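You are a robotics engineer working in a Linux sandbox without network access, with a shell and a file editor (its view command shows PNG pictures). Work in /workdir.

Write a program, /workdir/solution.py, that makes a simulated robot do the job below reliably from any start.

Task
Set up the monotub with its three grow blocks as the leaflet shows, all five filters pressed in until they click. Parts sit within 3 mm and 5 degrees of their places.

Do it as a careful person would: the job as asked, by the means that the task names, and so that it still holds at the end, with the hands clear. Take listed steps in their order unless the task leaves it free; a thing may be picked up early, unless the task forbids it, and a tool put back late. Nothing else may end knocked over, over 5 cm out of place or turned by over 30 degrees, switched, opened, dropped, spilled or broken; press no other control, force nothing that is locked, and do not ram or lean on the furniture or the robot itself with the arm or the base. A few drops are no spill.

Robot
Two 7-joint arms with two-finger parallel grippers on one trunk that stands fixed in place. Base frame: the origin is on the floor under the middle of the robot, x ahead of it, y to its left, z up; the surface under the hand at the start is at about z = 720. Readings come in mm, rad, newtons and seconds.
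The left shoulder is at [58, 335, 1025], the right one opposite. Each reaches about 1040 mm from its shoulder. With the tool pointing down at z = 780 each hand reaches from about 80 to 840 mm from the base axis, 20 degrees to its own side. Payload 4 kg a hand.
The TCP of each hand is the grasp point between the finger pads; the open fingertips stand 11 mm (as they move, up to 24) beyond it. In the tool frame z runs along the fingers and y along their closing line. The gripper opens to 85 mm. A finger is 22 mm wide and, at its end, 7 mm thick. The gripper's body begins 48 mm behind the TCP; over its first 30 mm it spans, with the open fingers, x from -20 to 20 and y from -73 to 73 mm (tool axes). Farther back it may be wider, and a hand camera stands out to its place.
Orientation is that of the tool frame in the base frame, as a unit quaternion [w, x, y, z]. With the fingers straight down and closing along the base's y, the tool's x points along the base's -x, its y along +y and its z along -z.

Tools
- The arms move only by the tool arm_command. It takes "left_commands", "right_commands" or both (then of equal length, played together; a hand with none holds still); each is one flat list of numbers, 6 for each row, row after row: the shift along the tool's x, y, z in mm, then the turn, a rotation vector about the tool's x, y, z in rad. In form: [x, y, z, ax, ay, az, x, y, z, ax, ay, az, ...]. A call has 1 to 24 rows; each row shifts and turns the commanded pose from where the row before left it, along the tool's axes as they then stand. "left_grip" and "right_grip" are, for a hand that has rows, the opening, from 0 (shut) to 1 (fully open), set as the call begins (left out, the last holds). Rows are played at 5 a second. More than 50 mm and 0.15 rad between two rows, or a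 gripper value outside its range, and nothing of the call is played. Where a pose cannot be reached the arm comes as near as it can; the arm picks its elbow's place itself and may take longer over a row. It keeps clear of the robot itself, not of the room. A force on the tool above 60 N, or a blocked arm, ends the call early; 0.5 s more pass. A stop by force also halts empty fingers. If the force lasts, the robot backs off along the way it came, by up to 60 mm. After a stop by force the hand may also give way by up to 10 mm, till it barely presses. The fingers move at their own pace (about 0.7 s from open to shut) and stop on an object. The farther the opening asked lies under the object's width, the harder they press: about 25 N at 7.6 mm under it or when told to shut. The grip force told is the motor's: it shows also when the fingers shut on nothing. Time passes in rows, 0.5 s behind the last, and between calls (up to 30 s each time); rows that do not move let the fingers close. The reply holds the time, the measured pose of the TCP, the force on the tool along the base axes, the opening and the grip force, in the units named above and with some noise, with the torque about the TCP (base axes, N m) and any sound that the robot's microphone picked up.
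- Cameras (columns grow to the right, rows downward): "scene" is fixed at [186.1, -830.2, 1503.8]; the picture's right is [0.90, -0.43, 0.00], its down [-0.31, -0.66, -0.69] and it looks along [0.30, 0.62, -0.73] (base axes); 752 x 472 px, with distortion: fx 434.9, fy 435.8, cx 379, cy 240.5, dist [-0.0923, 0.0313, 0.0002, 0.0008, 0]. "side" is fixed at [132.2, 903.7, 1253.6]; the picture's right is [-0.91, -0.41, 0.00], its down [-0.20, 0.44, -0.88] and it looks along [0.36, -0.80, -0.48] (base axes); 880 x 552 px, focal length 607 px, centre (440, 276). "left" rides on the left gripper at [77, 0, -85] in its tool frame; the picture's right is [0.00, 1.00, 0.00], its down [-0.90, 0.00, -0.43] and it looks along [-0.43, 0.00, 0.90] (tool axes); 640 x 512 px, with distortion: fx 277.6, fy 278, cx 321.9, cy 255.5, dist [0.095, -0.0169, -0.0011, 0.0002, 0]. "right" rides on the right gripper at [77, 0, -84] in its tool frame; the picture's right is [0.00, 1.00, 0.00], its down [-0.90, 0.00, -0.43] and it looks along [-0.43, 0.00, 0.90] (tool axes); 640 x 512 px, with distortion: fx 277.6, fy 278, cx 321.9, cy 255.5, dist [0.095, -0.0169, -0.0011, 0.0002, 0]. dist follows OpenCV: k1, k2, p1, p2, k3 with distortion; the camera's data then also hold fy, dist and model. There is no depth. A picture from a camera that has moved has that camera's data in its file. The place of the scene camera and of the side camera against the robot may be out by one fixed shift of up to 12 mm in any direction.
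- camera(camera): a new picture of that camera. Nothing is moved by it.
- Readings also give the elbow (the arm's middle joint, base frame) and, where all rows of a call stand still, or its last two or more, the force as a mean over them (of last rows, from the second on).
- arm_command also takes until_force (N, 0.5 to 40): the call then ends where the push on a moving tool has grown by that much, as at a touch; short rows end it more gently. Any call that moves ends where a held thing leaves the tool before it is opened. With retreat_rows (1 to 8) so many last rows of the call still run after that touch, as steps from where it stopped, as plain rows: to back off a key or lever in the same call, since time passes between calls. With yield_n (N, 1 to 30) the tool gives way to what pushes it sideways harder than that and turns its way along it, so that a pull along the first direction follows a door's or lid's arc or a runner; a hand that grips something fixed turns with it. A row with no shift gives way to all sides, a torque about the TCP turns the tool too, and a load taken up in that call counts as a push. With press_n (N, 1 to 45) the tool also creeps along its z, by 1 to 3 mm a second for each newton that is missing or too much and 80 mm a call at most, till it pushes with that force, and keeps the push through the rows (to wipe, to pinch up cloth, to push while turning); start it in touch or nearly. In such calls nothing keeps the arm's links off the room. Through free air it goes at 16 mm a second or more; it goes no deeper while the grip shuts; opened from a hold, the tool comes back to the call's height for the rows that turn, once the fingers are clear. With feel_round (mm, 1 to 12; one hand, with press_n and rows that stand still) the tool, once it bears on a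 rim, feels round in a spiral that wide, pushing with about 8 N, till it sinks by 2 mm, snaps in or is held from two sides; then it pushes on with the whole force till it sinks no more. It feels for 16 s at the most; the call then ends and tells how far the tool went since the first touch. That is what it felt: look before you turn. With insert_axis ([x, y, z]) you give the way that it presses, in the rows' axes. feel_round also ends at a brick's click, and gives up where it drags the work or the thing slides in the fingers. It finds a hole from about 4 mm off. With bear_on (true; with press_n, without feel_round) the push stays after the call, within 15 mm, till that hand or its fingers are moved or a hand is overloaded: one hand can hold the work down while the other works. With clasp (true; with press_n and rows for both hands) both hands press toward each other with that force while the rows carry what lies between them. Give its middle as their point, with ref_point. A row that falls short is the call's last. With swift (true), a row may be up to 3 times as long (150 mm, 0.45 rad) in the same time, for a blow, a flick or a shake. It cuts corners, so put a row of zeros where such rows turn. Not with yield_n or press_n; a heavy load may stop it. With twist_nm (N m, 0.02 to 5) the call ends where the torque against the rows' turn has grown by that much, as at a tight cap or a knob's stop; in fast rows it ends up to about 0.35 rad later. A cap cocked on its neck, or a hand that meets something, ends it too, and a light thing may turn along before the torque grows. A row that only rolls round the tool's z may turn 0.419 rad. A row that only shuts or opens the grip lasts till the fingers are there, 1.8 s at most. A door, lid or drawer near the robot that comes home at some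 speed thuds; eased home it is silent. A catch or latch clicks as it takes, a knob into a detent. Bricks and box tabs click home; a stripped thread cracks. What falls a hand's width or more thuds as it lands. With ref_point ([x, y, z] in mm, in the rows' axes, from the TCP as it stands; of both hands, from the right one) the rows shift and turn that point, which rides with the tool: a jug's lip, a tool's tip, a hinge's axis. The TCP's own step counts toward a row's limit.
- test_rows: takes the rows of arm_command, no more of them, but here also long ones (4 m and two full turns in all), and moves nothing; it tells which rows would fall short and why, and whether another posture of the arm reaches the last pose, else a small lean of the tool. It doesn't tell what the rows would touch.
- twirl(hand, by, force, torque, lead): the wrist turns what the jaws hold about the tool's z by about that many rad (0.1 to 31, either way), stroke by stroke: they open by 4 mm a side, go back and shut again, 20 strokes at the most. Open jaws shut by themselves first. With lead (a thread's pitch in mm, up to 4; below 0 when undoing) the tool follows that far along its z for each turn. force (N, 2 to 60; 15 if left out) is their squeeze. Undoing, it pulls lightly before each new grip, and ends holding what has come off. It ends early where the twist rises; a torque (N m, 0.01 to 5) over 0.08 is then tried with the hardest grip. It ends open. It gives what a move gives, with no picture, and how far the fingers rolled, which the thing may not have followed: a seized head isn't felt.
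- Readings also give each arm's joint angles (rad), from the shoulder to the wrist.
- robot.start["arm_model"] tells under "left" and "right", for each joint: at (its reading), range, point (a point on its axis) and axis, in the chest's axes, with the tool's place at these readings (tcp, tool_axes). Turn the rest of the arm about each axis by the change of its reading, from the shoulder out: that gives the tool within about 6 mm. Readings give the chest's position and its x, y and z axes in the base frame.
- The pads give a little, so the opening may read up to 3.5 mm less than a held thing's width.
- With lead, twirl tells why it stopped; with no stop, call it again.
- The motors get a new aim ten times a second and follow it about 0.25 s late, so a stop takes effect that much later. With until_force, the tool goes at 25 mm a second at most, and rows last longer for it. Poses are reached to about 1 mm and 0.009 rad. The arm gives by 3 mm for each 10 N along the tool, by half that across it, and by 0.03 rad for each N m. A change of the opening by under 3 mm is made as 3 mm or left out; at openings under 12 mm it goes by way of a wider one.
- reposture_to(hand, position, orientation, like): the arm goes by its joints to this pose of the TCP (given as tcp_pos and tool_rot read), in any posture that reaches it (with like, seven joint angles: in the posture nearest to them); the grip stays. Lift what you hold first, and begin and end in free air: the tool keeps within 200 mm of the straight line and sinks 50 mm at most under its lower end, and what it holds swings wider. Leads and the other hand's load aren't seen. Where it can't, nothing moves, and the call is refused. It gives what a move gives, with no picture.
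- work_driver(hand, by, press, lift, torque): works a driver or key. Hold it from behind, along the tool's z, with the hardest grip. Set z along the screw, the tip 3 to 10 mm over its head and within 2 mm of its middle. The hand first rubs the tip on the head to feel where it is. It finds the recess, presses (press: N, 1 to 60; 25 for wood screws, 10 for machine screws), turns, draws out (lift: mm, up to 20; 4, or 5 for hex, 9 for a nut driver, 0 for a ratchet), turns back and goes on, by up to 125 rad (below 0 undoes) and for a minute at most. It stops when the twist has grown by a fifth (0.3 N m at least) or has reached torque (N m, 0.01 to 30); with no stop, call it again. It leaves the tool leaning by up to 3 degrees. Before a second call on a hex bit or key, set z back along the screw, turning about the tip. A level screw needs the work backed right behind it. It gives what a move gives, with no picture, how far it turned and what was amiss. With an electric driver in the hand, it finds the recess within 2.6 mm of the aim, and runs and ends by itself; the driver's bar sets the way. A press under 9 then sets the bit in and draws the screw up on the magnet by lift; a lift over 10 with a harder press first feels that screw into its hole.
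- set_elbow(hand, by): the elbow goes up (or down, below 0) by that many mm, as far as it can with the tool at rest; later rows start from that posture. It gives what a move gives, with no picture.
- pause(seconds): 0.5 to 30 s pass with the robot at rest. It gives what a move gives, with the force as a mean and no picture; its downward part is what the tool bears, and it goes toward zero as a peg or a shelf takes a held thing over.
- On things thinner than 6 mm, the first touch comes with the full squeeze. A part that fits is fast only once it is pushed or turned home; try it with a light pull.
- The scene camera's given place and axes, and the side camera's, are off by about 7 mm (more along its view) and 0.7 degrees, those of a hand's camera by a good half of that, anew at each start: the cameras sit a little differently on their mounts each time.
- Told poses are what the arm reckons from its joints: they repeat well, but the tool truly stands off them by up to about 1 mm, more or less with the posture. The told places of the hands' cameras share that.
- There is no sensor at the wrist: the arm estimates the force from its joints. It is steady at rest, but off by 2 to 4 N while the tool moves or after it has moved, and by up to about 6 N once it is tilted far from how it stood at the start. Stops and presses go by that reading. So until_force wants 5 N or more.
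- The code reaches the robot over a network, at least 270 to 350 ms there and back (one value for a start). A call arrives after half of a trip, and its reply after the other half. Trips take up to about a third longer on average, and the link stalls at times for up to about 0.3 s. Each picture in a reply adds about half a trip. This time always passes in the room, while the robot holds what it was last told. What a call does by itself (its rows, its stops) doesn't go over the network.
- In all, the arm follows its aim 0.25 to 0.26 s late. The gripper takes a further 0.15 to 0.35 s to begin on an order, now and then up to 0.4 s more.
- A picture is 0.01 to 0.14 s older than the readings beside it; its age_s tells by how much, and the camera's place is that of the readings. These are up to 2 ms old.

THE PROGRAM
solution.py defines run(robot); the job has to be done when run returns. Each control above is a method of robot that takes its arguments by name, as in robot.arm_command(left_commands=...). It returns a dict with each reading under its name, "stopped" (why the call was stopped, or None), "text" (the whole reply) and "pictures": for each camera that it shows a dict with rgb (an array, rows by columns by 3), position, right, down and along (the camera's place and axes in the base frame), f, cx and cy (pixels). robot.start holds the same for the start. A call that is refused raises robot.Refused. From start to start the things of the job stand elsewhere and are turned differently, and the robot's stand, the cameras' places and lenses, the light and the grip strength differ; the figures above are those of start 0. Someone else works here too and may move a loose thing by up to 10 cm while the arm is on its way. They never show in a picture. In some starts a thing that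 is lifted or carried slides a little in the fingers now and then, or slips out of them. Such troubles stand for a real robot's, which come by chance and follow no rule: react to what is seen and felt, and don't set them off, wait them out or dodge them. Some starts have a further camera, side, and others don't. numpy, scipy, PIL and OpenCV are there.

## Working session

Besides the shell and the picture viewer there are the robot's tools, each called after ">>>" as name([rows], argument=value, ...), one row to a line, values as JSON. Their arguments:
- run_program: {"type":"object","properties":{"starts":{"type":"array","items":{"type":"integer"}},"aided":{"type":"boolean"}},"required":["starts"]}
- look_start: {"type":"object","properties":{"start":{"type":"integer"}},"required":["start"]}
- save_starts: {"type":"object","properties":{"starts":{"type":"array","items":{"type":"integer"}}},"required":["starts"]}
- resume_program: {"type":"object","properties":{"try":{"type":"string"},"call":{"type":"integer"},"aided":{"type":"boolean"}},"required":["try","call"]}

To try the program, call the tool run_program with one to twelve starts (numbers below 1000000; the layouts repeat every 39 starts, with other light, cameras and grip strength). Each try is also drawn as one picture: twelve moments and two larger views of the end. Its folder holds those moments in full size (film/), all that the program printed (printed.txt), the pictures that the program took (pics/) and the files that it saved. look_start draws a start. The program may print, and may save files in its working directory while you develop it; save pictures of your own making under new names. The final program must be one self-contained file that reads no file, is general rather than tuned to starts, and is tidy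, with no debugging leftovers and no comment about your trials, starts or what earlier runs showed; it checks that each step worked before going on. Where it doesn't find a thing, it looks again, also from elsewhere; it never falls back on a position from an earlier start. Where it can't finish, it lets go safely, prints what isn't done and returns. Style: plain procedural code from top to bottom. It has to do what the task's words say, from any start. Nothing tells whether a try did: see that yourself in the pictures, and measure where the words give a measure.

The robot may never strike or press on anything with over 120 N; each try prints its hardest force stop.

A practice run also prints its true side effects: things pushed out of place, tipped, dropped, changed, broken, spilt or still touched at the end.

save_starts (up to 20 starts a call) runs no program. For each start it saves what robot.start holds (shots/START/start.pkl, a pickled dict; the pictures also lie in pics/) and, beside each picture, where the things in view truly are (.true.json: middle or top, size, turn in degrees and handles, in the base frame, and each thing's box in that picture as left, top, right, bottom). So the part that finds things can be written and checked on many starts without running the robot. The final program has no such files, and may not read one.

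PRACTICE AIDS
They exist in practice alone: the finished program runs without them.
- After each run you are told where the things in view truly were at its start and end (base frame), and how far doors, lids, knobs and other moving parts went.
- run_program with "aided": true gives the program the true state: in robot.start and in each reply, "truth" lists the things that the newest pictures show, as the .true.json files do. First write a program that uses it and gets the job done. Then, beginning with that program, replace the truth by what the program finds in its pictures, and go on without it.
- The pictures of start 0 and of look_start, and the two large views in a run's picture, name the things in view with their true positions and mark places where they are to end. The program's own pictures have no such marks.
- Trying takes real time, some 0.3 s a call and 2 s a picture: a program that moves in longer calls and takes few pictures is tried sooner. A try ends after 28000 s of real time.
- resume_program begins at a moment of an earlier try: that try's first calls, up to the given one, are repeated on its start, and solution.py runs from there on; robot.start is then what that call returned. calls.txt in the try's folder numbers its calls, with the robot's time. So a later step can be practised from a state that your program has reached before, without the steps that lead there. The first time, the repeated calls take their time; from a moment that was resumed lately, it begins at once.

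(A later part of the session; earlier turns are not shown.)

View /workdir/tmp/a.png

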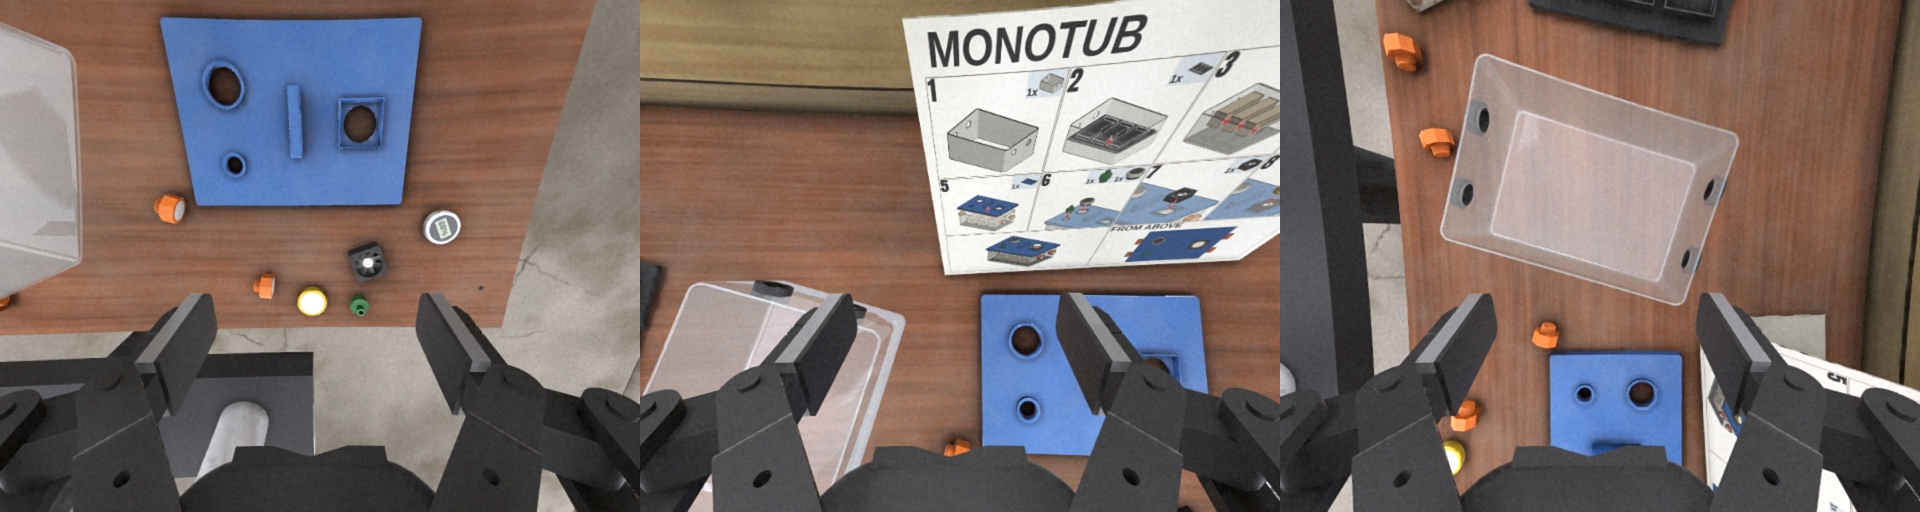

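```bash
cd /workdir && ls && wc -l src/*.py && cat build.sh && cat src/a_base.py src/b_shapes.py
```

```text
__pycache__
ba.py
build.sh
devlog.py
dv.py
lib0.py
m1.py
m2.py
m3.py
m4.py
meas.py
off.py
pics
runs
shots
solution.py
src
start0
tmp
  179 src/a_base.py
  266 src/b_shapes.py
  247 src/c_vision.py
   75 src/d_track.py
  198 src/e_plan.py
  396 src/f_act.py
 1361 total
#!/bin/bash
cd /workdir
if [ "$1" = final ]; then cat src/*.py | grep -v '#D$' > solution.py; else cat src/*.py $1 devlog.py > solution.py; fi
python3 -m py_compile solution.py && wc -l solution.py
"""Sets up the monotub with two arms, guided by the two hand cameras.

Lengths are in mm and angles in degrees. A pose is a 4 x 4 matrix, in the base frame unless said
otherwise. Each part has its own frame in the middle of its underside, with z up as it sits in the
finished kit.
"""
from itertools import islice
from types import SimpleNamespace as Record

import cv2
import numpy as np
from numpy.linalg import inv, norm
from scipy.spatial import ConvexHull
from scipy.spatial.transform import Rotation

TABLE = 720.0
HANDS = ('left', 'right')
OTHER = {'left': 'right', 'right': 'left'}
SIDE = {'left': 1, 'right': -1}
SHOULDER = {hand: np.array([58.0, 335.0 * SIDE[hand], 1025.0]) for hand in HANDS}
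UPPER_ARM, FOREARM, WRIST_TO_TCP = 421.0, 314.0, 309.0
NEAREST, FARTHEST = 256.0, 726.0    # shoulder to wrist
OPEN = 85.0
UP = np.array([0.0, 0.0, 1.0])

BOT = Record()    # the robot and its latest readings
KIT = Record()    # what is known of the things on the table


# ---------------------------------------------------------------- poses

def at(x=0.0, y=0.0, z=0.0):
    pose = np.eye(4)
    pose[:3, 3] = x, y, z
    return pose


def turn(vector):
    pose = np.eye(4)
    pose[:3, :3] = cv2.Rodrigues(np.radians(np.array(vector, float)))[0]
    return pose


def rx(angle):
    return turn([angle, 0, 0])


def ry(angle):
    return turn([0, angle, 0])


def rz(angle):
    return turn([0, 0, angle])


def about(point, rotation):
    return at(*point) @ rotation @ at(*-np.array(point))


def raised(pose, height):
    return at(z=height) @ pose


def carry(pose, points):
    return np.asarray(points, float) @ pose[:3, :3].T + pose[:3, 3]


def unit(vectors):
    return vectors / np.maximum(norm(vectors, axis=-1, keepdims=True), 1e-9)


def apart(a, b):
    """The distance and the angle between two poses."""
    cosine = (np.trace(a[:3, :3].T @ b[:3, :3]) - 1) / 2
    return norm(a[:3, 3] - b[:3, 3]), np.degrees(np.arccos(np.clip(cosine, -1, 1)))


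def heading(vector):
    return np.degrees(np.arctan2(vector[1], vector[0]))


def halfway(a, b):
    """The mean of two poses that differ by a shift and a turn about their z."""
    change = inv(a) @ b
    return a @ at(*change[:3, 3] / 2) @ rz(heading(change[:3, 0]) / 2)


def pointing(yaw, pitch=0.0, roll=0.0):
    """The tool pointing down. At yaw 0 its camera is on the robot's side; pitch raises the camera."""
    return rz(yaw) @ ry(pitch) @ rx(roll) @ ry(180)


# ---------------------------------------------------------------- moving the arms

def wrist_of(pose):
    return pose[:3, 3] - WRIST_TO_TCP * pose[:3, 2]


def tool_angles(hand, pose, twist=0.0):
    """Yaw, pitch and roll of the tool, the yaw counted through the range of the last joint."""
    level = (pose @ ry(180))[:3, :3]
    middle = heading(wrist_of(pose) - SHOULDER[hand]) + SIDE[hand] * (180 - twist)
    yaw = middle + (heading(level[:, 0]) - middle + 180) % 360 - 180
    return np.array([yaw, -np.degrees(np.arcsin(level[2, 0])), heading(level[2, :0:-1])])


def within_reach(hand, pose):
    """The pose, drawn in level toward the shoulder if the arm is too short for it."""
    line = wrist_of(pose) - SHOULDER[hand]
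    excess = norm(line[:2]) - np.sqrt(max((FARTHEST + 4) ** 2 - line[2] ** 2, 1))
    return at(*(-max(excess, 0) * unit(line[:2]))) @ pose


def rows_through(hand, poses, step):
    """Rows for arm_command that lead from where the hand is through the poses."""
    last = BOT.tool[hand]
    twist = np.degrees(BOT.reply[hand + '_joint angles'][6])
    place, angles = last[:3, 3], tool_angles(hand, last, twist)
    rows = []
    for pose in poses:
        shift = pose[:3, 3] - place
        swing = tool_angles(hand, pose) - angles
        if apart(pose, last)[1] < 10 and abs(swing[0]) > 180:
            swing[0] -= 360 * np.sign(swing[0])
        count = int(max(norm(shift) / step, np.abs(swing).sum() / 8)) + 1
        for share in np.arange(1, count + 1) / count:
            here = within_reach(hand, at(*(place + share * shift)) @ pointing(*(angles + share * swing)))
            row = inv(last) @ here
            rows.append([*row[:3, 3], *Rotation.from_matrix(row[:3, :3]).as_rotvec()])
            last = here
        place, angles = pose[:3, 3], angles + swing
    return rows


def keep(reply):
    BOT.reply = reply
    BOT.heard += str(reply.get('heard') or '')
    for hand in HANDS:
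        w, x, y, z = reply[hand + '_tool_rot']
        BOT.tool[hand] = at(*reply[hand + '_tcp_pos'])
        BOT.tool[hand][:3, :3] = Rotation.from_quat([x, y, z, w]).as_matrix()


def move(ways, opening=None, step=40.0, rest=1, **options):
    """Moves each hand named in ways through its poses. Tells whether the move ran to its end."""
    rows = {hand: rows_through(hand, poses, step) for hand, poses in ways.items()}
    count = max(len(some) for some in rows.values()) + rest
    if opening is not None:
        options.update({hand + '_grip': float(np.clip(opening / OPEN, 0, 1)) for hand in ways})
    for first in range(0, count, 24):
        for hand, some in rows.items():
            some = (some + [[0.0] * 6] * count)[first:min(first + 24, count)]
            options[hand + '_commands'] = [float(value) for row in some for value in row]
        keep(BOT.robot.arm_command(**options))
        if BOT.reply['stopped']:
            note('stopped', BOT.reply['stopped'][:90], {h: (show(BOT.tool[h]), BOT.reply[h + '_contact_force']) for h in ways})  #D
            return False
    for h in ways:  #D
        if max(apart(BOT.tool[h], ways[h][-1])) > 3: note('short', h, show(BOT.tool[h]), show(ways[h][-1]))  #D
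    return True


def nudge(shifts):
    """Shifts the aim of each hand named in shifts, also where it bears on something."""
    keep(BOT.robot.arm_command(**{hand + '_commands': [*map(float, shift @ BOT.tool[hand][:3, :3])] + [0.0] * 9
                                  for hand, shift in shifts.items()}))


def set_grip(hand, opening):
    """Opens or shuts a hand where it is. Returns the opening that it comes to."""
    keep(BOT.robot.arm_command(**{hand + '_commands': [0.0] * 18, hand + '_grip': float(np.clip(opening / OPEN, 0, 1))}))
    return BOT.reply[hand + '_grip_width']


def viewpoint(place, yaw, pitch):
    """The tool pose that puts the hand's camera at a place."""
    return at(*place) @ pointing(yaw, pitch) @ at(-77, 0, 85)


# ---------------------------------------------------------------- shapes
# An outline is a set of points with their outward normals. An edge is a set of samples, each a
# point, a tangent and the normals of the two faces that meet there; it shows in a picture where
# just one of the two faces the camera. A solid is convex and given by its bounding planes.

TOP, UNDER, OUTER, INNER, NONE = (0, 1), (0, -1), (1, 0), (-1, 0), (0, 0)    # (outward, up)


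def spokes(count, phase=0.0):
    angle = (np.arange(count) + phase) * 2 * np.pi / count
    return np.c_[np.cos(angle), np.sin(angle)]


def spread(half, spacing):
    count = max(int(2 * half / spacing), 1)
    return ((np.arange(count) + 0.5) / count * 2 - 1) * half


def circle(count=40):
    return np.zeros((count, 2)), spokes(count)


def sides(normals, distances, halves, spacing):
    pairs = [(normal * distance + normal[::-1] * [-along, along], normal)
             for normal, distance, half in zip(normals, distances, halves) for along in spread(half, spacing)]
    return np.array(pairs).swapaxes(0, 1)


def rectangle(x, y, corner, spacing):
    return sides(spokes(4), [x, y] * 2, [y - corner, x - corner] * 2, spacing)


def loop(outline, grow, z, face, other=NONE):
    """The edge that runs along an outline, grown outward, at height z."""
    points, normals = outline
    outward = np.c_[normals, np.zeros(len(points))]
    return np.stack([np.c_[points + grow * normals, np.full(len(points), z)], np.cross(UP, outward),
                     outward * face[0] + UP * face[1], outward * other[0] + UP * other[1]], axis=1)


def flanks(radius, low, high, count=40, corner=(0, 0)):
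    """The upright edges of a cylinder, a regular prism or a box with round corners."""
    samples = []
    for before, between, after in zip(spokes(count), spokes(count, 0.5), spokes(count, 1)):
        for z in spread((high - low) / 2, 3 + (high - low) / 12) + (high + low) / 2:
            samples.append([[*(np.sign(between) * corner + radius * between), z], UP, [*before, 0], [*after, 0]])
    return np.array(samples, float)


def profile(outline, corners):
    """The outer edges of a body whose section runs through corners (outward, up), bottom first."""
    way = unit(np.diff(np.array(corners, float), axis=0))
    faces = way[:, ::-1] * [1, -1]
    return [loop(outline, *corners[k], faces[k - 1], faces[k]) for k in range(1, len(way))
            if faces[k - 1] @ way[k] < 0]


def moved_edges(pose, edges):
    edges = edges @ pose[:3, :3].T
    edges[:, 0] += pose[:3, 3]
    return edges


def moved_solids(pose, solids):
    return np.asarray(solids) @ inv(pose)


def prism(corners, low, high):
    """An upright solid on a convex polygon whose corners run anticlockwise."""
    corners = np.array(corners, float)
    normals = unit(np.roll(corners, -1, axis=0) - corners)[:, ::-1] * [1, -1]
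    walls = np.c_[normals, np.zeros(len(corners)), -(normals * corners).sum(axis=1)]
    return np.resize(np.r_[walls, [[0, 0, 1, -high], [0, 0, -1, low]]], (14, 4))


def box(x, y, low, high, middle=(0, 0)):
    return prism(np.array([(x, y), (-x, y), (-x, -y), (x, -y)]) + middle, low, high)


def drum(radius, low, high, middle=(0, 0), count=12):
    return prism(spokes(count, 0.5) * radius / np.cos(np.pi / count) + middle, low, high)


def distances(points, solids):
    """How far each point lies outside the nearest of the solids; below 0 inside one."""
    return (solids[..., :3] @ points.T + solids[..., 3:]).max(axis=1).min(axis=0, initial=1e3)


def screened(points, eye, solids):
    """Which points the solids hide from the eye."""
    at_point = solids[..., :3] @ points.T + solids[..., 3:] + 1.3
    change = (solids[..., :3] @ eye + solids[..., 3] + 1.3)[..., None] - at_point
    share = -at_point / np.where(change == 0, 1e-9, change)
    enters = np.where(change < 0, share, 0).max(axis=1, initial=0)
    leaves = np.where(change >= 0, share, 1).min(axis=1, initial=1)
    return (enters < leaves).any(axis=0)


# ---------------------------------------------------------------- the gripper

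def fingertip(opening):
    """How far the fingertips stand beyond the TCP."""
    return 11 + 0.93 * (np.sqrt(57.15 ** 2 - (37.6 - (OPEN - opening) / 2) ** 2) - 43.04)


def gripper_solids(opening):
    """Fingers, links, palm and body in the tool frame; the camera's housing comes last."""
    y, tip, knuckle = opening / 2, fingertip(opening), -84 + 0.28 * (OPEN - opening)
    finger = [(y, tip), (y, tip - 40), (y + 13, tip - 40), (y + 13, tip - 8), (y + 7, tip)]
    links = [(y, tip - 37), (min(y, 6), -80), (69, -95), (69 + y / 10, knuckle), (y + 32, tip - 45), (y + 14, tip - 37)]
    inner = [(y, tip - 40), (min(y, 6), -80), (22, -90), (y + 13, tip - 47)]
    half = moved_solids(rz(90) @ rx(90), [prism(finger, -11, 11), prism(links, -14, 14), prism(inner, -20, 20)])
    return np.r_[half, moved_solids(rz(180), half),
                 [box(22, 40, -100, -56), drum(44, -WRIST_TO_TCP, -95), box(48, 30, -125, -72, (50, 0))]]


def gripper_skin(opening):
    """Points all over the surface of the gripper, in the tool frame."""
    if round(opening) not in BOT.skins:
        solids = gripper_solids(round(opening))
        points = np.mgrid[-48:104:5, -80:81:5, -175:30:5].reshape(3, -1).T.astype(float)
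        points = points[np.abs(distances(points, solids) - 1.5) < 3.5]
        for _ in range(3):
            depths = solids[..., :3] @ points.T + solids[..., 3:]
            nearest = depths.max(axis=1).argmin(axis=0)
            depths = depths[nearest, :, np.arange(len(points))]
            points -= solids[nearest, depths.argmax(axis=1), :3] * depths.max(axis=1)[:, None]
        BOT.skins[round(opening)] = points
    return BOT.skins[round(opening)]


# The bright strips on the sides of the two open finger pads, in the tool frame.
PAD_STRIPS = np.concatenate([moved_edges(at(11, y, -9) @ ry(90), loop(rectangle(17.24, 2.55, 1, 1.5), 0, 0, TOP))
                             for y in (-46.66, 46.66)])


# ---------------------------------------------------------------- the parts
# Besides its edges and solids a kind of part has patches: the colour, the heights and the plan of
# what a picture shows of it. Its period is the least turn after which it looks the same.

VENTS = [at(0, y, 92) @ rz(yaw) @ at(158, 0, -18.5) for yaw in (0, 180) for y in (-45, 45)]
POCKETS = [at(x, 0, 12) for x in (-82.5, 82.5, 0)]
GAUGE_HOLE, NOZZLE_HOLE, FAN_HOLE = (-88, 42), (-88, -50), (85, 0)


def slab(x, y, middle=(0, 0)):
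    return lambda points: (np.abs(points - middle) - (x, y)).max(axis=-1)


def disc(radius, middle=(0, 0)):
    return lambda points: norm(points - middle, axis=-1) - radius


def band(plan, half):
    return lambda points: np.abs(plan(points)) - half


def union(*plans):
    return lambda points: np.min([plan(points) for plan in plans], axis=0)


def kind_of(name, period, edges, solids, patches):
    GROUPS[name] = [len(e) for e in edges]  #D
    edges = np.concatenate(edges)
    return Record(name=name, period=period, edges=edges, solids=np.array(solids), patches=patches,
                  radius=norm(edges[:, 0, :2], axis=1).max(), height=edges[:, 0, 2].max())


def tub_kind():
    rim = rectangle(145, 100, 12, 8)
    edges = [loop(rim, 0, 129.1, TOP), loop(rim, -2.7, 129, TOP)]
    solids = [box(145, 100, 0, 4)]
    for side in (-1, 1):
        solids += [box(1.5, 100, 0, 130, (143.5 * side, 0)), box(145, 1.5, 0, 130, (0, 98.5 * side))]
    for vent in VENTS:
        axis = vent @ at(-158, 0, 18.5) @ ry(90)
        grommet = [loop(circle(), 18.8, 154, TOP, OUTER), loop(circle(), 18.8, 145.2, UNDER, OUTER),
                   flanks(18.6, 147, 153), loop(circle(), 11.7, 154, TOP, INNER),
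                   loop(circle(), 13.1, 142, UNDER, INNER)]
        edges += [moved_edges(axis, edge) for edge in grommet]
        solids.append(moved_solids(axis, drum(19, 145, 154)))
    grommets = union(*[slab(6, 14, (x, y)) for x in (-148, 148) for y in (-45, 45)])
    return kind_of('tub', 180, edges, solids, [('line', [130], band(slab(144, 99), 3.5)), ('dark', [92], grommets),
                                               ('grey', [6, 124], slab(145, 100))])


def grid_kind():
    edges = profile(rectangle(138.1, 93.1, 3, 7), [(-9, 1.1), (0, 1.1), (0, 5), (-1.2, 7.2), (-9, 7.2)])
    for x in (-82.5, 0, 82.5):
        edges += [moved_edges(at(x), loop(rectangle(34.5, 72.1, 6, 12), grow, 19.1, TOP)) for grow in (0, -2.2)]
    for x in (-41.4, 41.4):
        edges += [moved_edges(at(x), loop(rectangle(3, 25, 2, 5), 0, 38.5, TOP, OUTER))]
    return kind_of('drain grid', 180, edges,
                   [box(137, 92, 0, 8)] + [box(3, 25, 7, 40, (x, 0)) for x in (-41.4, 41.4)],
                   [('dark', [7], slab(137, 92))])


def block_kind():
    arc = [(4 * x, 4 * z) for x, z in spokes(20, 0.5)[:5]]
    corners = [(-9, 0)] + [(x, 4 - z) for x, z in arc[::-1]] + [(x, 55.5 + z) for x, z in arc] + [(-9, 59.5)]
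    edges = profile(rectangle(23.5, 61, 1, 6), corners) + [flanks(4, 7, 53, 20, (23.5, 61))]
    return kind_of('grow block', 180, edges, [box(27.5, 65, 0, 59.5)], [('cream', [8, 52], slab(27.5, 65))])


def lid_kind():
    edges = profile(rectangle(151, 106, 6, 9), [(-9, 0), (0, 0), (0, 14.1), (-9, 14.1)])
    for hole, outer, inner, bore in ((GAUGE_HOLE, 25, 20.9, 20.4), (NOZZLE_HOLE, 16, 11.3, 11)):
        collar = [loop(circle(), outer, 18.8, TOP), loop(circle(), inner, 18.8, TOP, INNER),
                  loop(circle(), bore, 9.9, UNDER, INNER)]
        edges += [moved_edges(at(*hole), edge) for edge in collar]
    fence = [loop(rectangle(28.6, 28.6, 3, 6), grow, 21.8, TOP, face) for grow, face in ((0, OUTER), (-2, INNER))]
    fence += [loop(circle(), 21.8, 14.1, TOP, INNER), loop(circle(), 21.8, 9.9, UNDER, INNER)]
    edges += [moved_edges(at(*FAN_HOLE), edge) for edge in fence]
    edges.append(loop(rectangle(7.1, 40, 3, 7), 0, 38.5, TOP, OUTER))
    solids = [box(151, 106, 0, 10), box(7, 40, 10, 40)]
    solids += [moved_solids(at(*FAN_HOLE) @ rz(yaw), box(1, 28.6, 10, 22, (27.6, 0))) for yaw in (0, 90, 180, 270)]
    return kind_of('lid', 360, edges, solids, [('blue', [14], slab(151, 106))])


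def vent_kind():
    head = sides(spokes(8), [18.5] * 8, [6.7] * 8, 3.3)
    edges = profile(head, [(-9, -3.85), (0, -3.85), (0, 14.3), (-9, 14.3)]) + [flanks(20, -3, 13, 8)]
    edges += profile(circle(32), [(0, -15), (9.3, -15), (11.1, -13.2), (11.1, 0)])
    edges += [flanks(11.1, -13, -5), loop(circle(32), 14.5, 14.5, TOP)]
    axis = at(z=18.5) @ ry(90)
    return kind_of('vent filter', 360, [moved_edges(axis, edge) for edge in edges],
                   moved_solids(axis, [drum(18.5, -3.85, 14.3, count=8), drum(10.8, -14.5, 0)]),
                   [('orange', [13, 24], union(slab(9, 18.5, (5.2, 0)), slab(9, 10, (-6, 0))))])


def nozzle_kind():
    edges = profile(circle(32), [(0, 0), (8.8, 0), (10.3, 1.5), (10.3, 13.4), (14.8, 13.4), (14.8, 28.9), (12.8, 30.9),
                                 (6, 30.9), (6, 44), (0, 44)])
    edges += [flanks(10.3, 3, 12), flanks(14.8, 14, 28), flanks(6, 32, 43), loop(circle(20), 4, 44, TOP)]
    return kind_of('mist nozzle', 0, edges, [drum(10.3, 1, 14), drum(14.8, 13.4, 29), drum(6, 29, 44)],
                   [('green', [15, 27], disc(15))])


def gauge_kind():
    edges = profile(circle(), [(0, 0), (18, 0), (19.5, 1.5), (19.5, 12.3), (25, 12.3), (25, 24), (23, 26), (0, 26)])
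    edges += [flanks(19.5, 3, 11), flanks(25, 13, 23), loop(circle(), 19.9, 25.6, TOP)]
    return kind_of('humidity gauge', 0, edges, [drum(19.5, 1, 13), drum(25, 12.3, 25)],
                   [('white', [25], band(disc(22.5), 3)), ('grey', [14, 24], disc(25))])


def fan_kind():
    edges = profile(rectangle(25, 25, 4, 4), [(-9, 0), (0, 0), (0, 24), (-9, 24)])
    edges += [flanks(3, 2, 22, 20, (22, 22)), loop(circle(), 21.8, 24, TOP), loop(circle(24), 8.5, 15.7, TOP, OUTER)]
    walls = [moved_solids(rz(yaw), box(1.5, 25, 12, 24, (23.5, 0))) for yaw in (0, 90, 180, 270)]
    return kind_of('fan', 90, edges, [box(25, 25, 0, 12)] + walls,
                   [('dark', [4, 22], slab(25, 25)), ('white', [16], disc(8.5))])


def cap_kind():
    edges = profile(circle(), [(0, 0), (19.3, 0), (20.3, 1), (20.3, 5), (24.9, 5), (24.9, 17), (24, 18), (0, 18)])
    edges += [flanks(24.9, 6, 16), loop(circle(), 19.9, 18.8, TOP)]
    return kind_of('fan filter', 0, edges, [drum(20.3, 0, 6), drum(24.9, 5, 17.5)],
                   [('yellow', [17], band(disc(22.5), 3)), ('white', [18], disc(20))])


GROUPS = {}  #D
TUB, GRID, BLOCK, LID, VENT = tub_kind(), grid_kind(), block_kind(), lid_kind(), vent_kind()
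NOZZLE, GAUGE, FAN, CAP = nozzle_kind(), gauge_kind(), fan_kind(), cap_kind()
PARTS = [TUB, LID, GRID] + [BLOCK] * 3 + [VENT] * 4 + [NOZZLE, GAUGE, FAN, CAP]
```

```bash
cd /workdir && cat src/c_vision.py src/d_track.py
```

```text
# ---------------------------------------------------------------- pictures

MOUNT = np.array([[0, -0.9028, -0.43, 76.85], [1, 0, 0, 0], [0, -0.43, 0.9028, -84.8], [0, 0, 0, 1]])
WOOD = np.array([140.0, 99.0, 80.0])    # the table's colour, which sets the white balance


def arm_solids(hand):
    """The gripper and the forearm of an arm as it stands."""
    tool, elbow = BOT.tool[hand], np.array(BOT.reply[hand + '_elbow'])
    along = unit(wrist_of(tool) - elbow)
    forearm = at(*elbow) @ rz(heading(along)) @ ry(np.degrees(np.arccos(along[2])))
    return np.r_[moved_solids(tool, gripper_solids(BOT.reply[hand + '_grip_width'])),
                 moved_solids(forearm, [drum(55, -50, FOREARM + 50)])]


def view_of(hand, picture):
    """A hand camera's picture with the pose of the tool and what of the robot may be in the way."""
    axes = np.array([picture['right'], picture['down'], picture['along']]).T
    BOT.tool[hand][:3, :3] = Rotation.from_matrix(axes @ MOUNT[:3, :3].T).as_matrix()
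    image = cv2.GaussianBlur(picture['rgb'].astype(np.float32), (0, 0), 0.6)
    some = image[::4, ::4].reshape(-1, 3) + 2
    red, green = np.log(some[:, :2] / some[:, 2:]).T
    wood = (red > 0.3) & (red < 0.85) & (green > 0.15 * red) & (green < 0.55 * red) & (some[:, 0] > 70)
    if wood.mean() > 0.04:
        BOT.gain[hand] = WOOD / np.median(some[wood], axis=0)
    lens = np.array([[picture['f'], 0, picture['cx']], [0, picture['fy'], picture['cy']], [0, 0, 1]])
    own = moved_solids(BOT.tool[hand], gripper_solids(BOT.reply[hand + '_grip_width'] - 1)[:-1])
    return Record(hand=hand, tool=BOT.tool[hand].copy(), lens=lens, dist=np.array(picture['dist'], float),
                  image=image * np.float32(BOT.gain[hand]), robot=np.r_[own, arm_solids(OTHER[hand])], masks={})


def look(hand):
    return view_of(hand, BOT.robot.camera(camera=hand)['pictures'][hand])


def camera_of(view):
    return view.tool @ BOT.mount[view.hand]


def project(view, points):
    """The pixels of points; far outside the picture for those that are not before the camera."""
    local = carry(inv(camera_of(view)), points)
    x, y = np.moveaxis(np.clip(local[..., :2] / np.maximum(local[..., 2:], 1e-3), -1.3, 1.3), -1, 0)
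    k1, k2, p1, p2, k3 = view.dist
    r = x * x + y * y
    gain = 1 + r * (k1 + r * (k2 + r * k3))
    bent = np.stack([x * gain + 2 * p1 * x * y + p2 * (r + 2 * x * x),
                     y * gain + 2 * p2 * x * y + p1 * (r + 2 * y * y)], axis=-1)
    return bent * view.lens.diagonal()[:2] + view.lens[:2, 2]


def sample(image, pixels, method=cv2.INTER_LINEAR):
    return cv2.remap(image, pixels.astype(np.float32), None, method)


def masks_of(view):
    """Where the picture has each of the kit's colours, thin lines, and a view clear of the robot."""
    if not view.masks:
        r, g, b = np.moveaxis(view.image + 2, -1, 0)
        red, green = np.log(r / b), np.log(g / b)
        grey = (np.abs(red - 0.05) < 0.3) & (np.abs(green) < 0.25)
        bright = np.log(g)
        slope = np.hypot(cv2.Sobel(bright, -1, 1, 0), cv2.Sobel(bright, -1, 0, 1))
        masks = {'blue': red < -0.35, 'green': g > 1.2 * np.maximum(r, b), 'grey': grey,
                 'orange': (red > 0.88) & (green < 0.6 * red) & (r > 60), 
                 'yellow': (green > 0.4) & (green > 0.7 * red) & (r > g),
                 'dark': (g < 85) & (np.abs(red) < 0.28), 'white': grey & (g > 150),
                 'cream': (green > 0.58 * red - 0.05) & (red > -0.08) & (g > 125 - 200 * np.clip(red, 0, 0.3)),
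                 'line': np.clip(slope / 0.5, 0, 1)}
        view.masks = {name: mask.astype(np.float32) for name, mask in masks.items()}
        height, width = g.shape
        pixels = np.mgrid[3.5:height:8, 3.5:width:8][::-1].reshape(2, -1).T
        rays = cv2.undistortPoints(pixels[:, None].copy(), view.lens, view.dist)[:, 0]
        camera = camera_of(view)
        hidden = screened(carry(camera, np.c_[rays, np.ones(len(rays))] * 700), camera[:3, 3], view.robot)
        clear = cv2.erode(np.float32(~hidden).reshape(-1, (width + 4) // 8), np.ones((3, 3)))
        view.masks['clear'] = cv2.resize(clear, (width, height))
    return view.masks


# ---------------------------------------------------------------- fitting edges

def edge_offsets(view, pixels, across, reach):
    """For each pixel how far across its edge the picture's own edge lies, and how strong that is."""
    steps = np.arange(-reach - 1, reach + 1.01, 0.5)
    lines = pixels[:, None] + steps[:, None] * across[:, None]
    along = across[:, None, ::-1] * [1, -1]
    colours = sum(sample(view.image, lines + k * along, cv2.INTER_CUBIC) for k in (-1, 0, 1)) / 3
    slope = norm(colours[:, 2:] - colours[:, :-2], axis=2)
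    before, here, after = slope[:, :-2], slope[:, 1:-1], slope[:, 2:]
    peaks = (here > before) * (here >= after) * np.sqrt(here) * np.exp(-(steps[2:-2] / reach) ** 2)
    best = np.arange(len(peaks)), peaks.argmax(axis=1)
    bend = np.minimum(before[best] - 2 * here[best] + after[best], -1e-6)
    found = peaks[best] > 0
    return (steps[2:-2][best[1]] + (before[best] - after[best]) / bend / 4) * found, here[best] * found


def showing(view, edges, solids):
    """Which samples of the edges the view shows."""
    eye = camera_of(view)[:3, 3]
    sight = eye - edges[:, 0]
    pixels = project(view, edges[:, 0])
    shown = ((edges[:, 2] * sight).sum(axis=1) > 0) != ((edges[:, 3] * sight).sum(axis=1) > 0)
    shown &= ((pixels > 5) & (pixels < np.array(view.image.shape[1::-1]) - 6)).all(axis=1)
    shown[shown] = ~screened(edges[shown, 0], eye, solids)
    return shown


def compare(view, edges, reach):
    """Sets edges against the picture: offsets (pixels), their weights, and how they change per mm."""
    points, tangents = edges[:, 0], edges[:, 1]
    pixels = project(view, points)
    across = unit(project(view, points + 0.1 * tangents) - pixels)[:, ::-1] * [1, -1]
    aside = unit(np.cross(tangents, camera_of(view)[:3, 3] - points))
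    slopes = aside * ((project(view, points + 0.1 * aside) - pixels) * across).sum(axis=1, keepdims=True) * 10
    offsets, strengths = edge_offsets(view, pixels, across, reach)
    return offsets, np.clip(strengths / 12, 0, 1) ** 2 / (1 + (offsets / (0.3 * reach)) ** 2), slopes


def levers(points, slopes, pose):
    """How the offsets change with a shift and a turn of the pose along its own axes."""
    turns = np.radians(np.cross(points - pose[:3, 3], slopes))
    return np.c_[slopes @ pose[:3, :3], turns @ pose[:3, :3]]


def nudged(pose, change):
    return pose @ at(*change[:3]) @ turn(change[3:])


def leeway(frame, pose, play):
    """The stiffness that holds a pose whose play is given along and about the axes of a frame."""
    axes = np.kron(np.eye(2), frame[:3, :3].T @ pose[:3, :3])
    return axes.T @ np.diag(1 / np.square(play)) @ axes


def seen_edges(view, kind, pose, others):
    """The edges of a part at a pose that a view shows, with the solids of other things about."""
    edges = moved_edges(pose, kind.edges)
    own = moved_solids(pose, kind.solids[5:] if kind is TUB else kind.solids)
    return edges[showing(view, edges, np.r_[view.robot, own, others])]


def fit(kind, pose, views, others, stiffness, reaches=(7, 5, 4, 3, 2.5, 2, 2, 1.5)):
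    """Moves a pose till the part's edges lie on those of the pictures.

    Returns the pose, the share of its visible edges that the pictures bear out, and their number.
    """
    middle = at(z=kind.height / 2)
    frame, change = pose @ middle, np.zeros(6)
    for turn_no, reach in enumerate(reaches):
        if turn_no % 3 == 0:
            pose = nudged(frame, change) @ inv(middle)
            shown = [(view, moved_edges(inv(pose @ middle), seen_edges(view, kind, pose, others))) for view in views]
        here, normal, pull, borne = nudged(frame, change), stiffness.copy(), -stiffness @ change, [[]]
        for view, edges in shown:
            if len(edges):
                edges = moved_edges(here, edges)
                offsets, weights, slopes = compare(view, edges, reach)
                lever = levers(edges[:, 0], slopes, here)
                normal += lever.T @ (lever * weights[:, None])
                pull += lever.T @ (weights * offsets)
                borne.append(weights * (1 + (offsets / (0.3 * reach)) ** 2) * (np.abs(offsets) < 0.9))
        change += np.linalg.solve(normal, pull)
    borne = np.concatenate(borne)
    return Record(pose=nudged(frame, change) @ inv(middle), share=borne.sum() / (len(borne) + 4), count=len(borne))


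# ---------------------------------------------------------------- searching by colour

def candidates(kind, views, middle, half, level, count):
    """The poses, upright on a level and near a place, where the views best show a part's colours."""
    cell = 4.0 if kind.radius > 100 else 2.0
    size = int(kind.radius / cell) + 6
    xs, ys = (np.arange(-h - size * cell, h + size * cell, cell) + m for m, h in zip(middle, half))
    plan = np.stack(np.meshgrid(xs, ys, indexing='ij'), axis=-1)
    maps = []
    for colour, heights, _ in kind.patches:
        total = seen = 0
        for view in views:
            masks = masks_of(view)
            pixels = [project(view, np.dstack([plan, np.full(plan.shape[:2], level + z)])) for z in heights]
            clear = np.min([sample(masks['clear'], some) for some in pixels], axis=0)
            total = total + clear * (2 * np.min([sample(masks[colour], some) for some in pixels], axis=0) - 1)
            seen = seen + clear
        maps.append(total / np.maximum(seen + 0.3, 1))
    stencil = np.mgrid[-size:size + 1, -size:size + 1].transpose(1, 2, 0) * cell
    yaws = np.arange(0, max(kind.period, 1), 4 if kind.radius > 100 else 6 if kind.radius > 50 else 15)
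    scores = np.zeros((len(yaws), len(xs) - 2 * size, len(ys) - 2 * size), np.float32)
    for score, yaw in zip(scores, yaws):
        for evidence, (_, _, shape) in zip(maps, kind.patches):
            depth = shape(stencil @ rz(yaw)[:2, :2])
            inside, around = depth < -0.5, (depth > 1) & (depth < 4 * cell)
            inside = inside * np.where(depth > -4 * cell, 1, 0.2)
            weights = np.float32(inside / inside.sum() - around / around.sum())
            score += cv2.filter2D(evidence, -1, weights)[size:-size, size:-size] / (2 * len(maps))
    plan, found = plan[size:-size, size:-size], []
    while len(found) < count and scores.max() > 0.08:
        k, i, j = np.unravel_index(scores.argmax(), scores.shape)
        found.append((at(*plan[i, j], level) @ rz(yaws[k]), scores[k, i, j]))
        scores[:, norm(plan - plan[i, j], axis=-1) < 20 + kind.radius / 5] = 0
    return found


# ---------------------------------------------------------------- calibrating the hand cameras

def find_pads(view):
    """Shifts a camera on its mount till the strips of the open fingers are where it shows them."""
    points = PAD_STRIPS[:, 0]
    inward = np.cross([1, 0, 0], PAD_STRIPS[:, 1]) * 1.3
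    shifts = np.mgrid[-15:16:1.5, -15:16:1.5, -15:16:1.5].reshape(3, -1).T
    light = np.log(view.image[..., 1] + 10)
    inside, outside = (sample(light, project(view, carry(view.tool, points + side * inward - shifts[:, None])))
                       for side in (1, -1))
    BOT.mount[view.hand] = at(*shifts[np.clip(inside - outside, -0.2, 0.4).sum(axis=1).argmax()]) @ MOUNT


def calibrate(views, things, reaches):
    """Fits both camera mounts, and the things on the table, to the views and the fingers in them."""
    for reach in reaches:
        size = 12 + 6 * len(things)
        normal, pull = np.diag(np.resize([0.05] * 3 + [3.0] * 3, size)), np.zeros(size)
        for view in views:
            mount = 6 * HANDS.index(view.hand) + np.arange(6)
            sets = [(moved_edges(view.tool, PAD_STRIPS), None)]
            sets += [(seen_edges(view, thing.kind, thing.pose, solids_of(things, thing)), k)
                     for k, thing in enumerate(things)]
            for edges, k in sets:
                if len(edges):
                    offsets, weights, slopes = compare(view, edges, reach)
                    lever = np.zeros((len(edges), size))
                    lever[:, mount] = -levers(edges[:, 0], slopes, camera_of(view))
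                    if k is not None:
                        lever[:, 12 + 6 * k + np.array([0, 1, 5])] = levers(edges[:, 0], slopes, things[k].pose)[:, [0, 1, 5]]
                    normal += lever.T @ (lever * weights[:, None])
                    pull += lever.T @ (weights * offsets)
        changes = np.linalg.solve(normal, pull).reshape(-1, 6)
        for hand, change in zip(HANDS, changes):
            BOT.mount[hand] = nudged(BOT.mount[hand], change)
        for thing, change in zip(things, changes[2:]):
            thing.pose = nudged(thing.pose, change)


def solids_of(things, *but):
    return np.concatenate([np.zeros((0, 14, 4))] + [moved_solids(thing.pose, thing.kind.solids) for thing in things
                                                    if not any(thing is other for other in but)])


# ---------------------------------------------------------------- keeping track of the things
# A thing has a kind and a pose. It counts as placed once it belongs to the tub and moves with it.

NOWHERE = at(z=-2000)
RESTING = [10, 10, 0.01, 0.005, 0.005, 10]    # the play of a thing that stands on a level
PERCHED = [5, 5, 2, 2, 2, 5]                  # of one that has just been let go
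GRIPPED = [5, 0.5, 5, 1.5, 8, 1.5]            # of one between the fingers, in the tool's axes


def company(thing):
    """The things that move as one with a thing."""
    return [other for other in KIT.things if other.placed] if thing.placed else [thing]


def fit_thing(thing, pose, views, play=RESTING):
    others = np.r_[solids_of(KIT.things, *company(thing)),
                   moved_solids(pose @ inv(thing.pose), solids_of(company(thing), thing))]
    return fit(thing.kind, pose, views, others, leeway(pose, pose, play))


def search(thing, views, middle, half):
    """The best fit of a thing in an area, away from the others of its kind, or None."""
    level = thing.pose[2, 3] if thing.placed and thing is not KIT.tub else TABLE
    twins = [other.pose[:3, 3] for other in KIT.things if other.kind is thing.kind and other is not thing]
    best = None
    for pose, score in candidates(thing.kind, views, middle, half, level, 3 + len(twins)):
        if score < 0.2 or any(norm(pose[:3, 3] - twin) < 25 for twin in twins):
            continue
        step = {VENT.name: 30, LID.name: 180}.get(thing.kind.name, 360)
        for yaw in range(0, 360, step):
            result = fit_thing(thing, pose @ rz(yaw), views)
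            result.merit = result.share + score
            if result.merit > (best.merit if best else 0.8) and result.share > 0.35:
                best = result
    note('search', thing.kind.name, best and (show(best.pose), round(best.share, 2), round(best.merit, 2), best.count))  #D
    return best


def settle(thing, pose):
    """Gives a thing a new pose; of the poses that look the same, the one nearest to the old."""
    if thing.kind.period:
        pose = min((pose @ like for like in likenesses(thing.kind)), key=lambda new: apart(new, thing.pose)[1])
    change = pose @ inv(thing.pose)
    for other in company(thing):
        other.pose = change @ other.pose


def locate(thing, views):
    """Finds a thing again at or near its place. Tells whether it did."""
    result = fit_thing(thing, thing.pose, views)
    note('locate', thing.kind.name, show(inv(thing.pose) @ result.pose), round(result.share, 2), result.count)  #D
    if result.share < 0.55:
        other = search(thing, views, thing.pose[:2, 3], (130, 130))
        if other and other.share > result.share:
            result = other
    if result.share > 0.4:
        settle(thing, result.pose)
    return result.share > 0.4


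def find_in_hand(thing, view):
    """Finds how a held thing sits in the fingers. Tells whether it is there."""
    def attempt(slide):
        pose = view.tool @ slide @ inv(thing.grip)
        return fit(thing.kind, pose, [view], solids_of([]), leeway(view.tool, pose, GRIPPED))
    result = attempt(at())
    if result.share < 0.6:
        slides = [at(x, 0, z) @ ry(angle) for x in (-5, 0, 5) for z in (0, 6) for angle in (-20, -10, 0, 10, 20)]
        result = max([result] + [attempt(slide) for slide in slides], key=lambda some: some.share)
    note('in hand', thing.kind.name, show(inv(view.tool) @ result.pose @ thing.grip), round(result.share, 2), result.count)  #D
    if result.share > 0.3:
        thing.pose, thing.grip = result.pose, inv(result.pose) @ view.tool
    return result.share > 0.3
```

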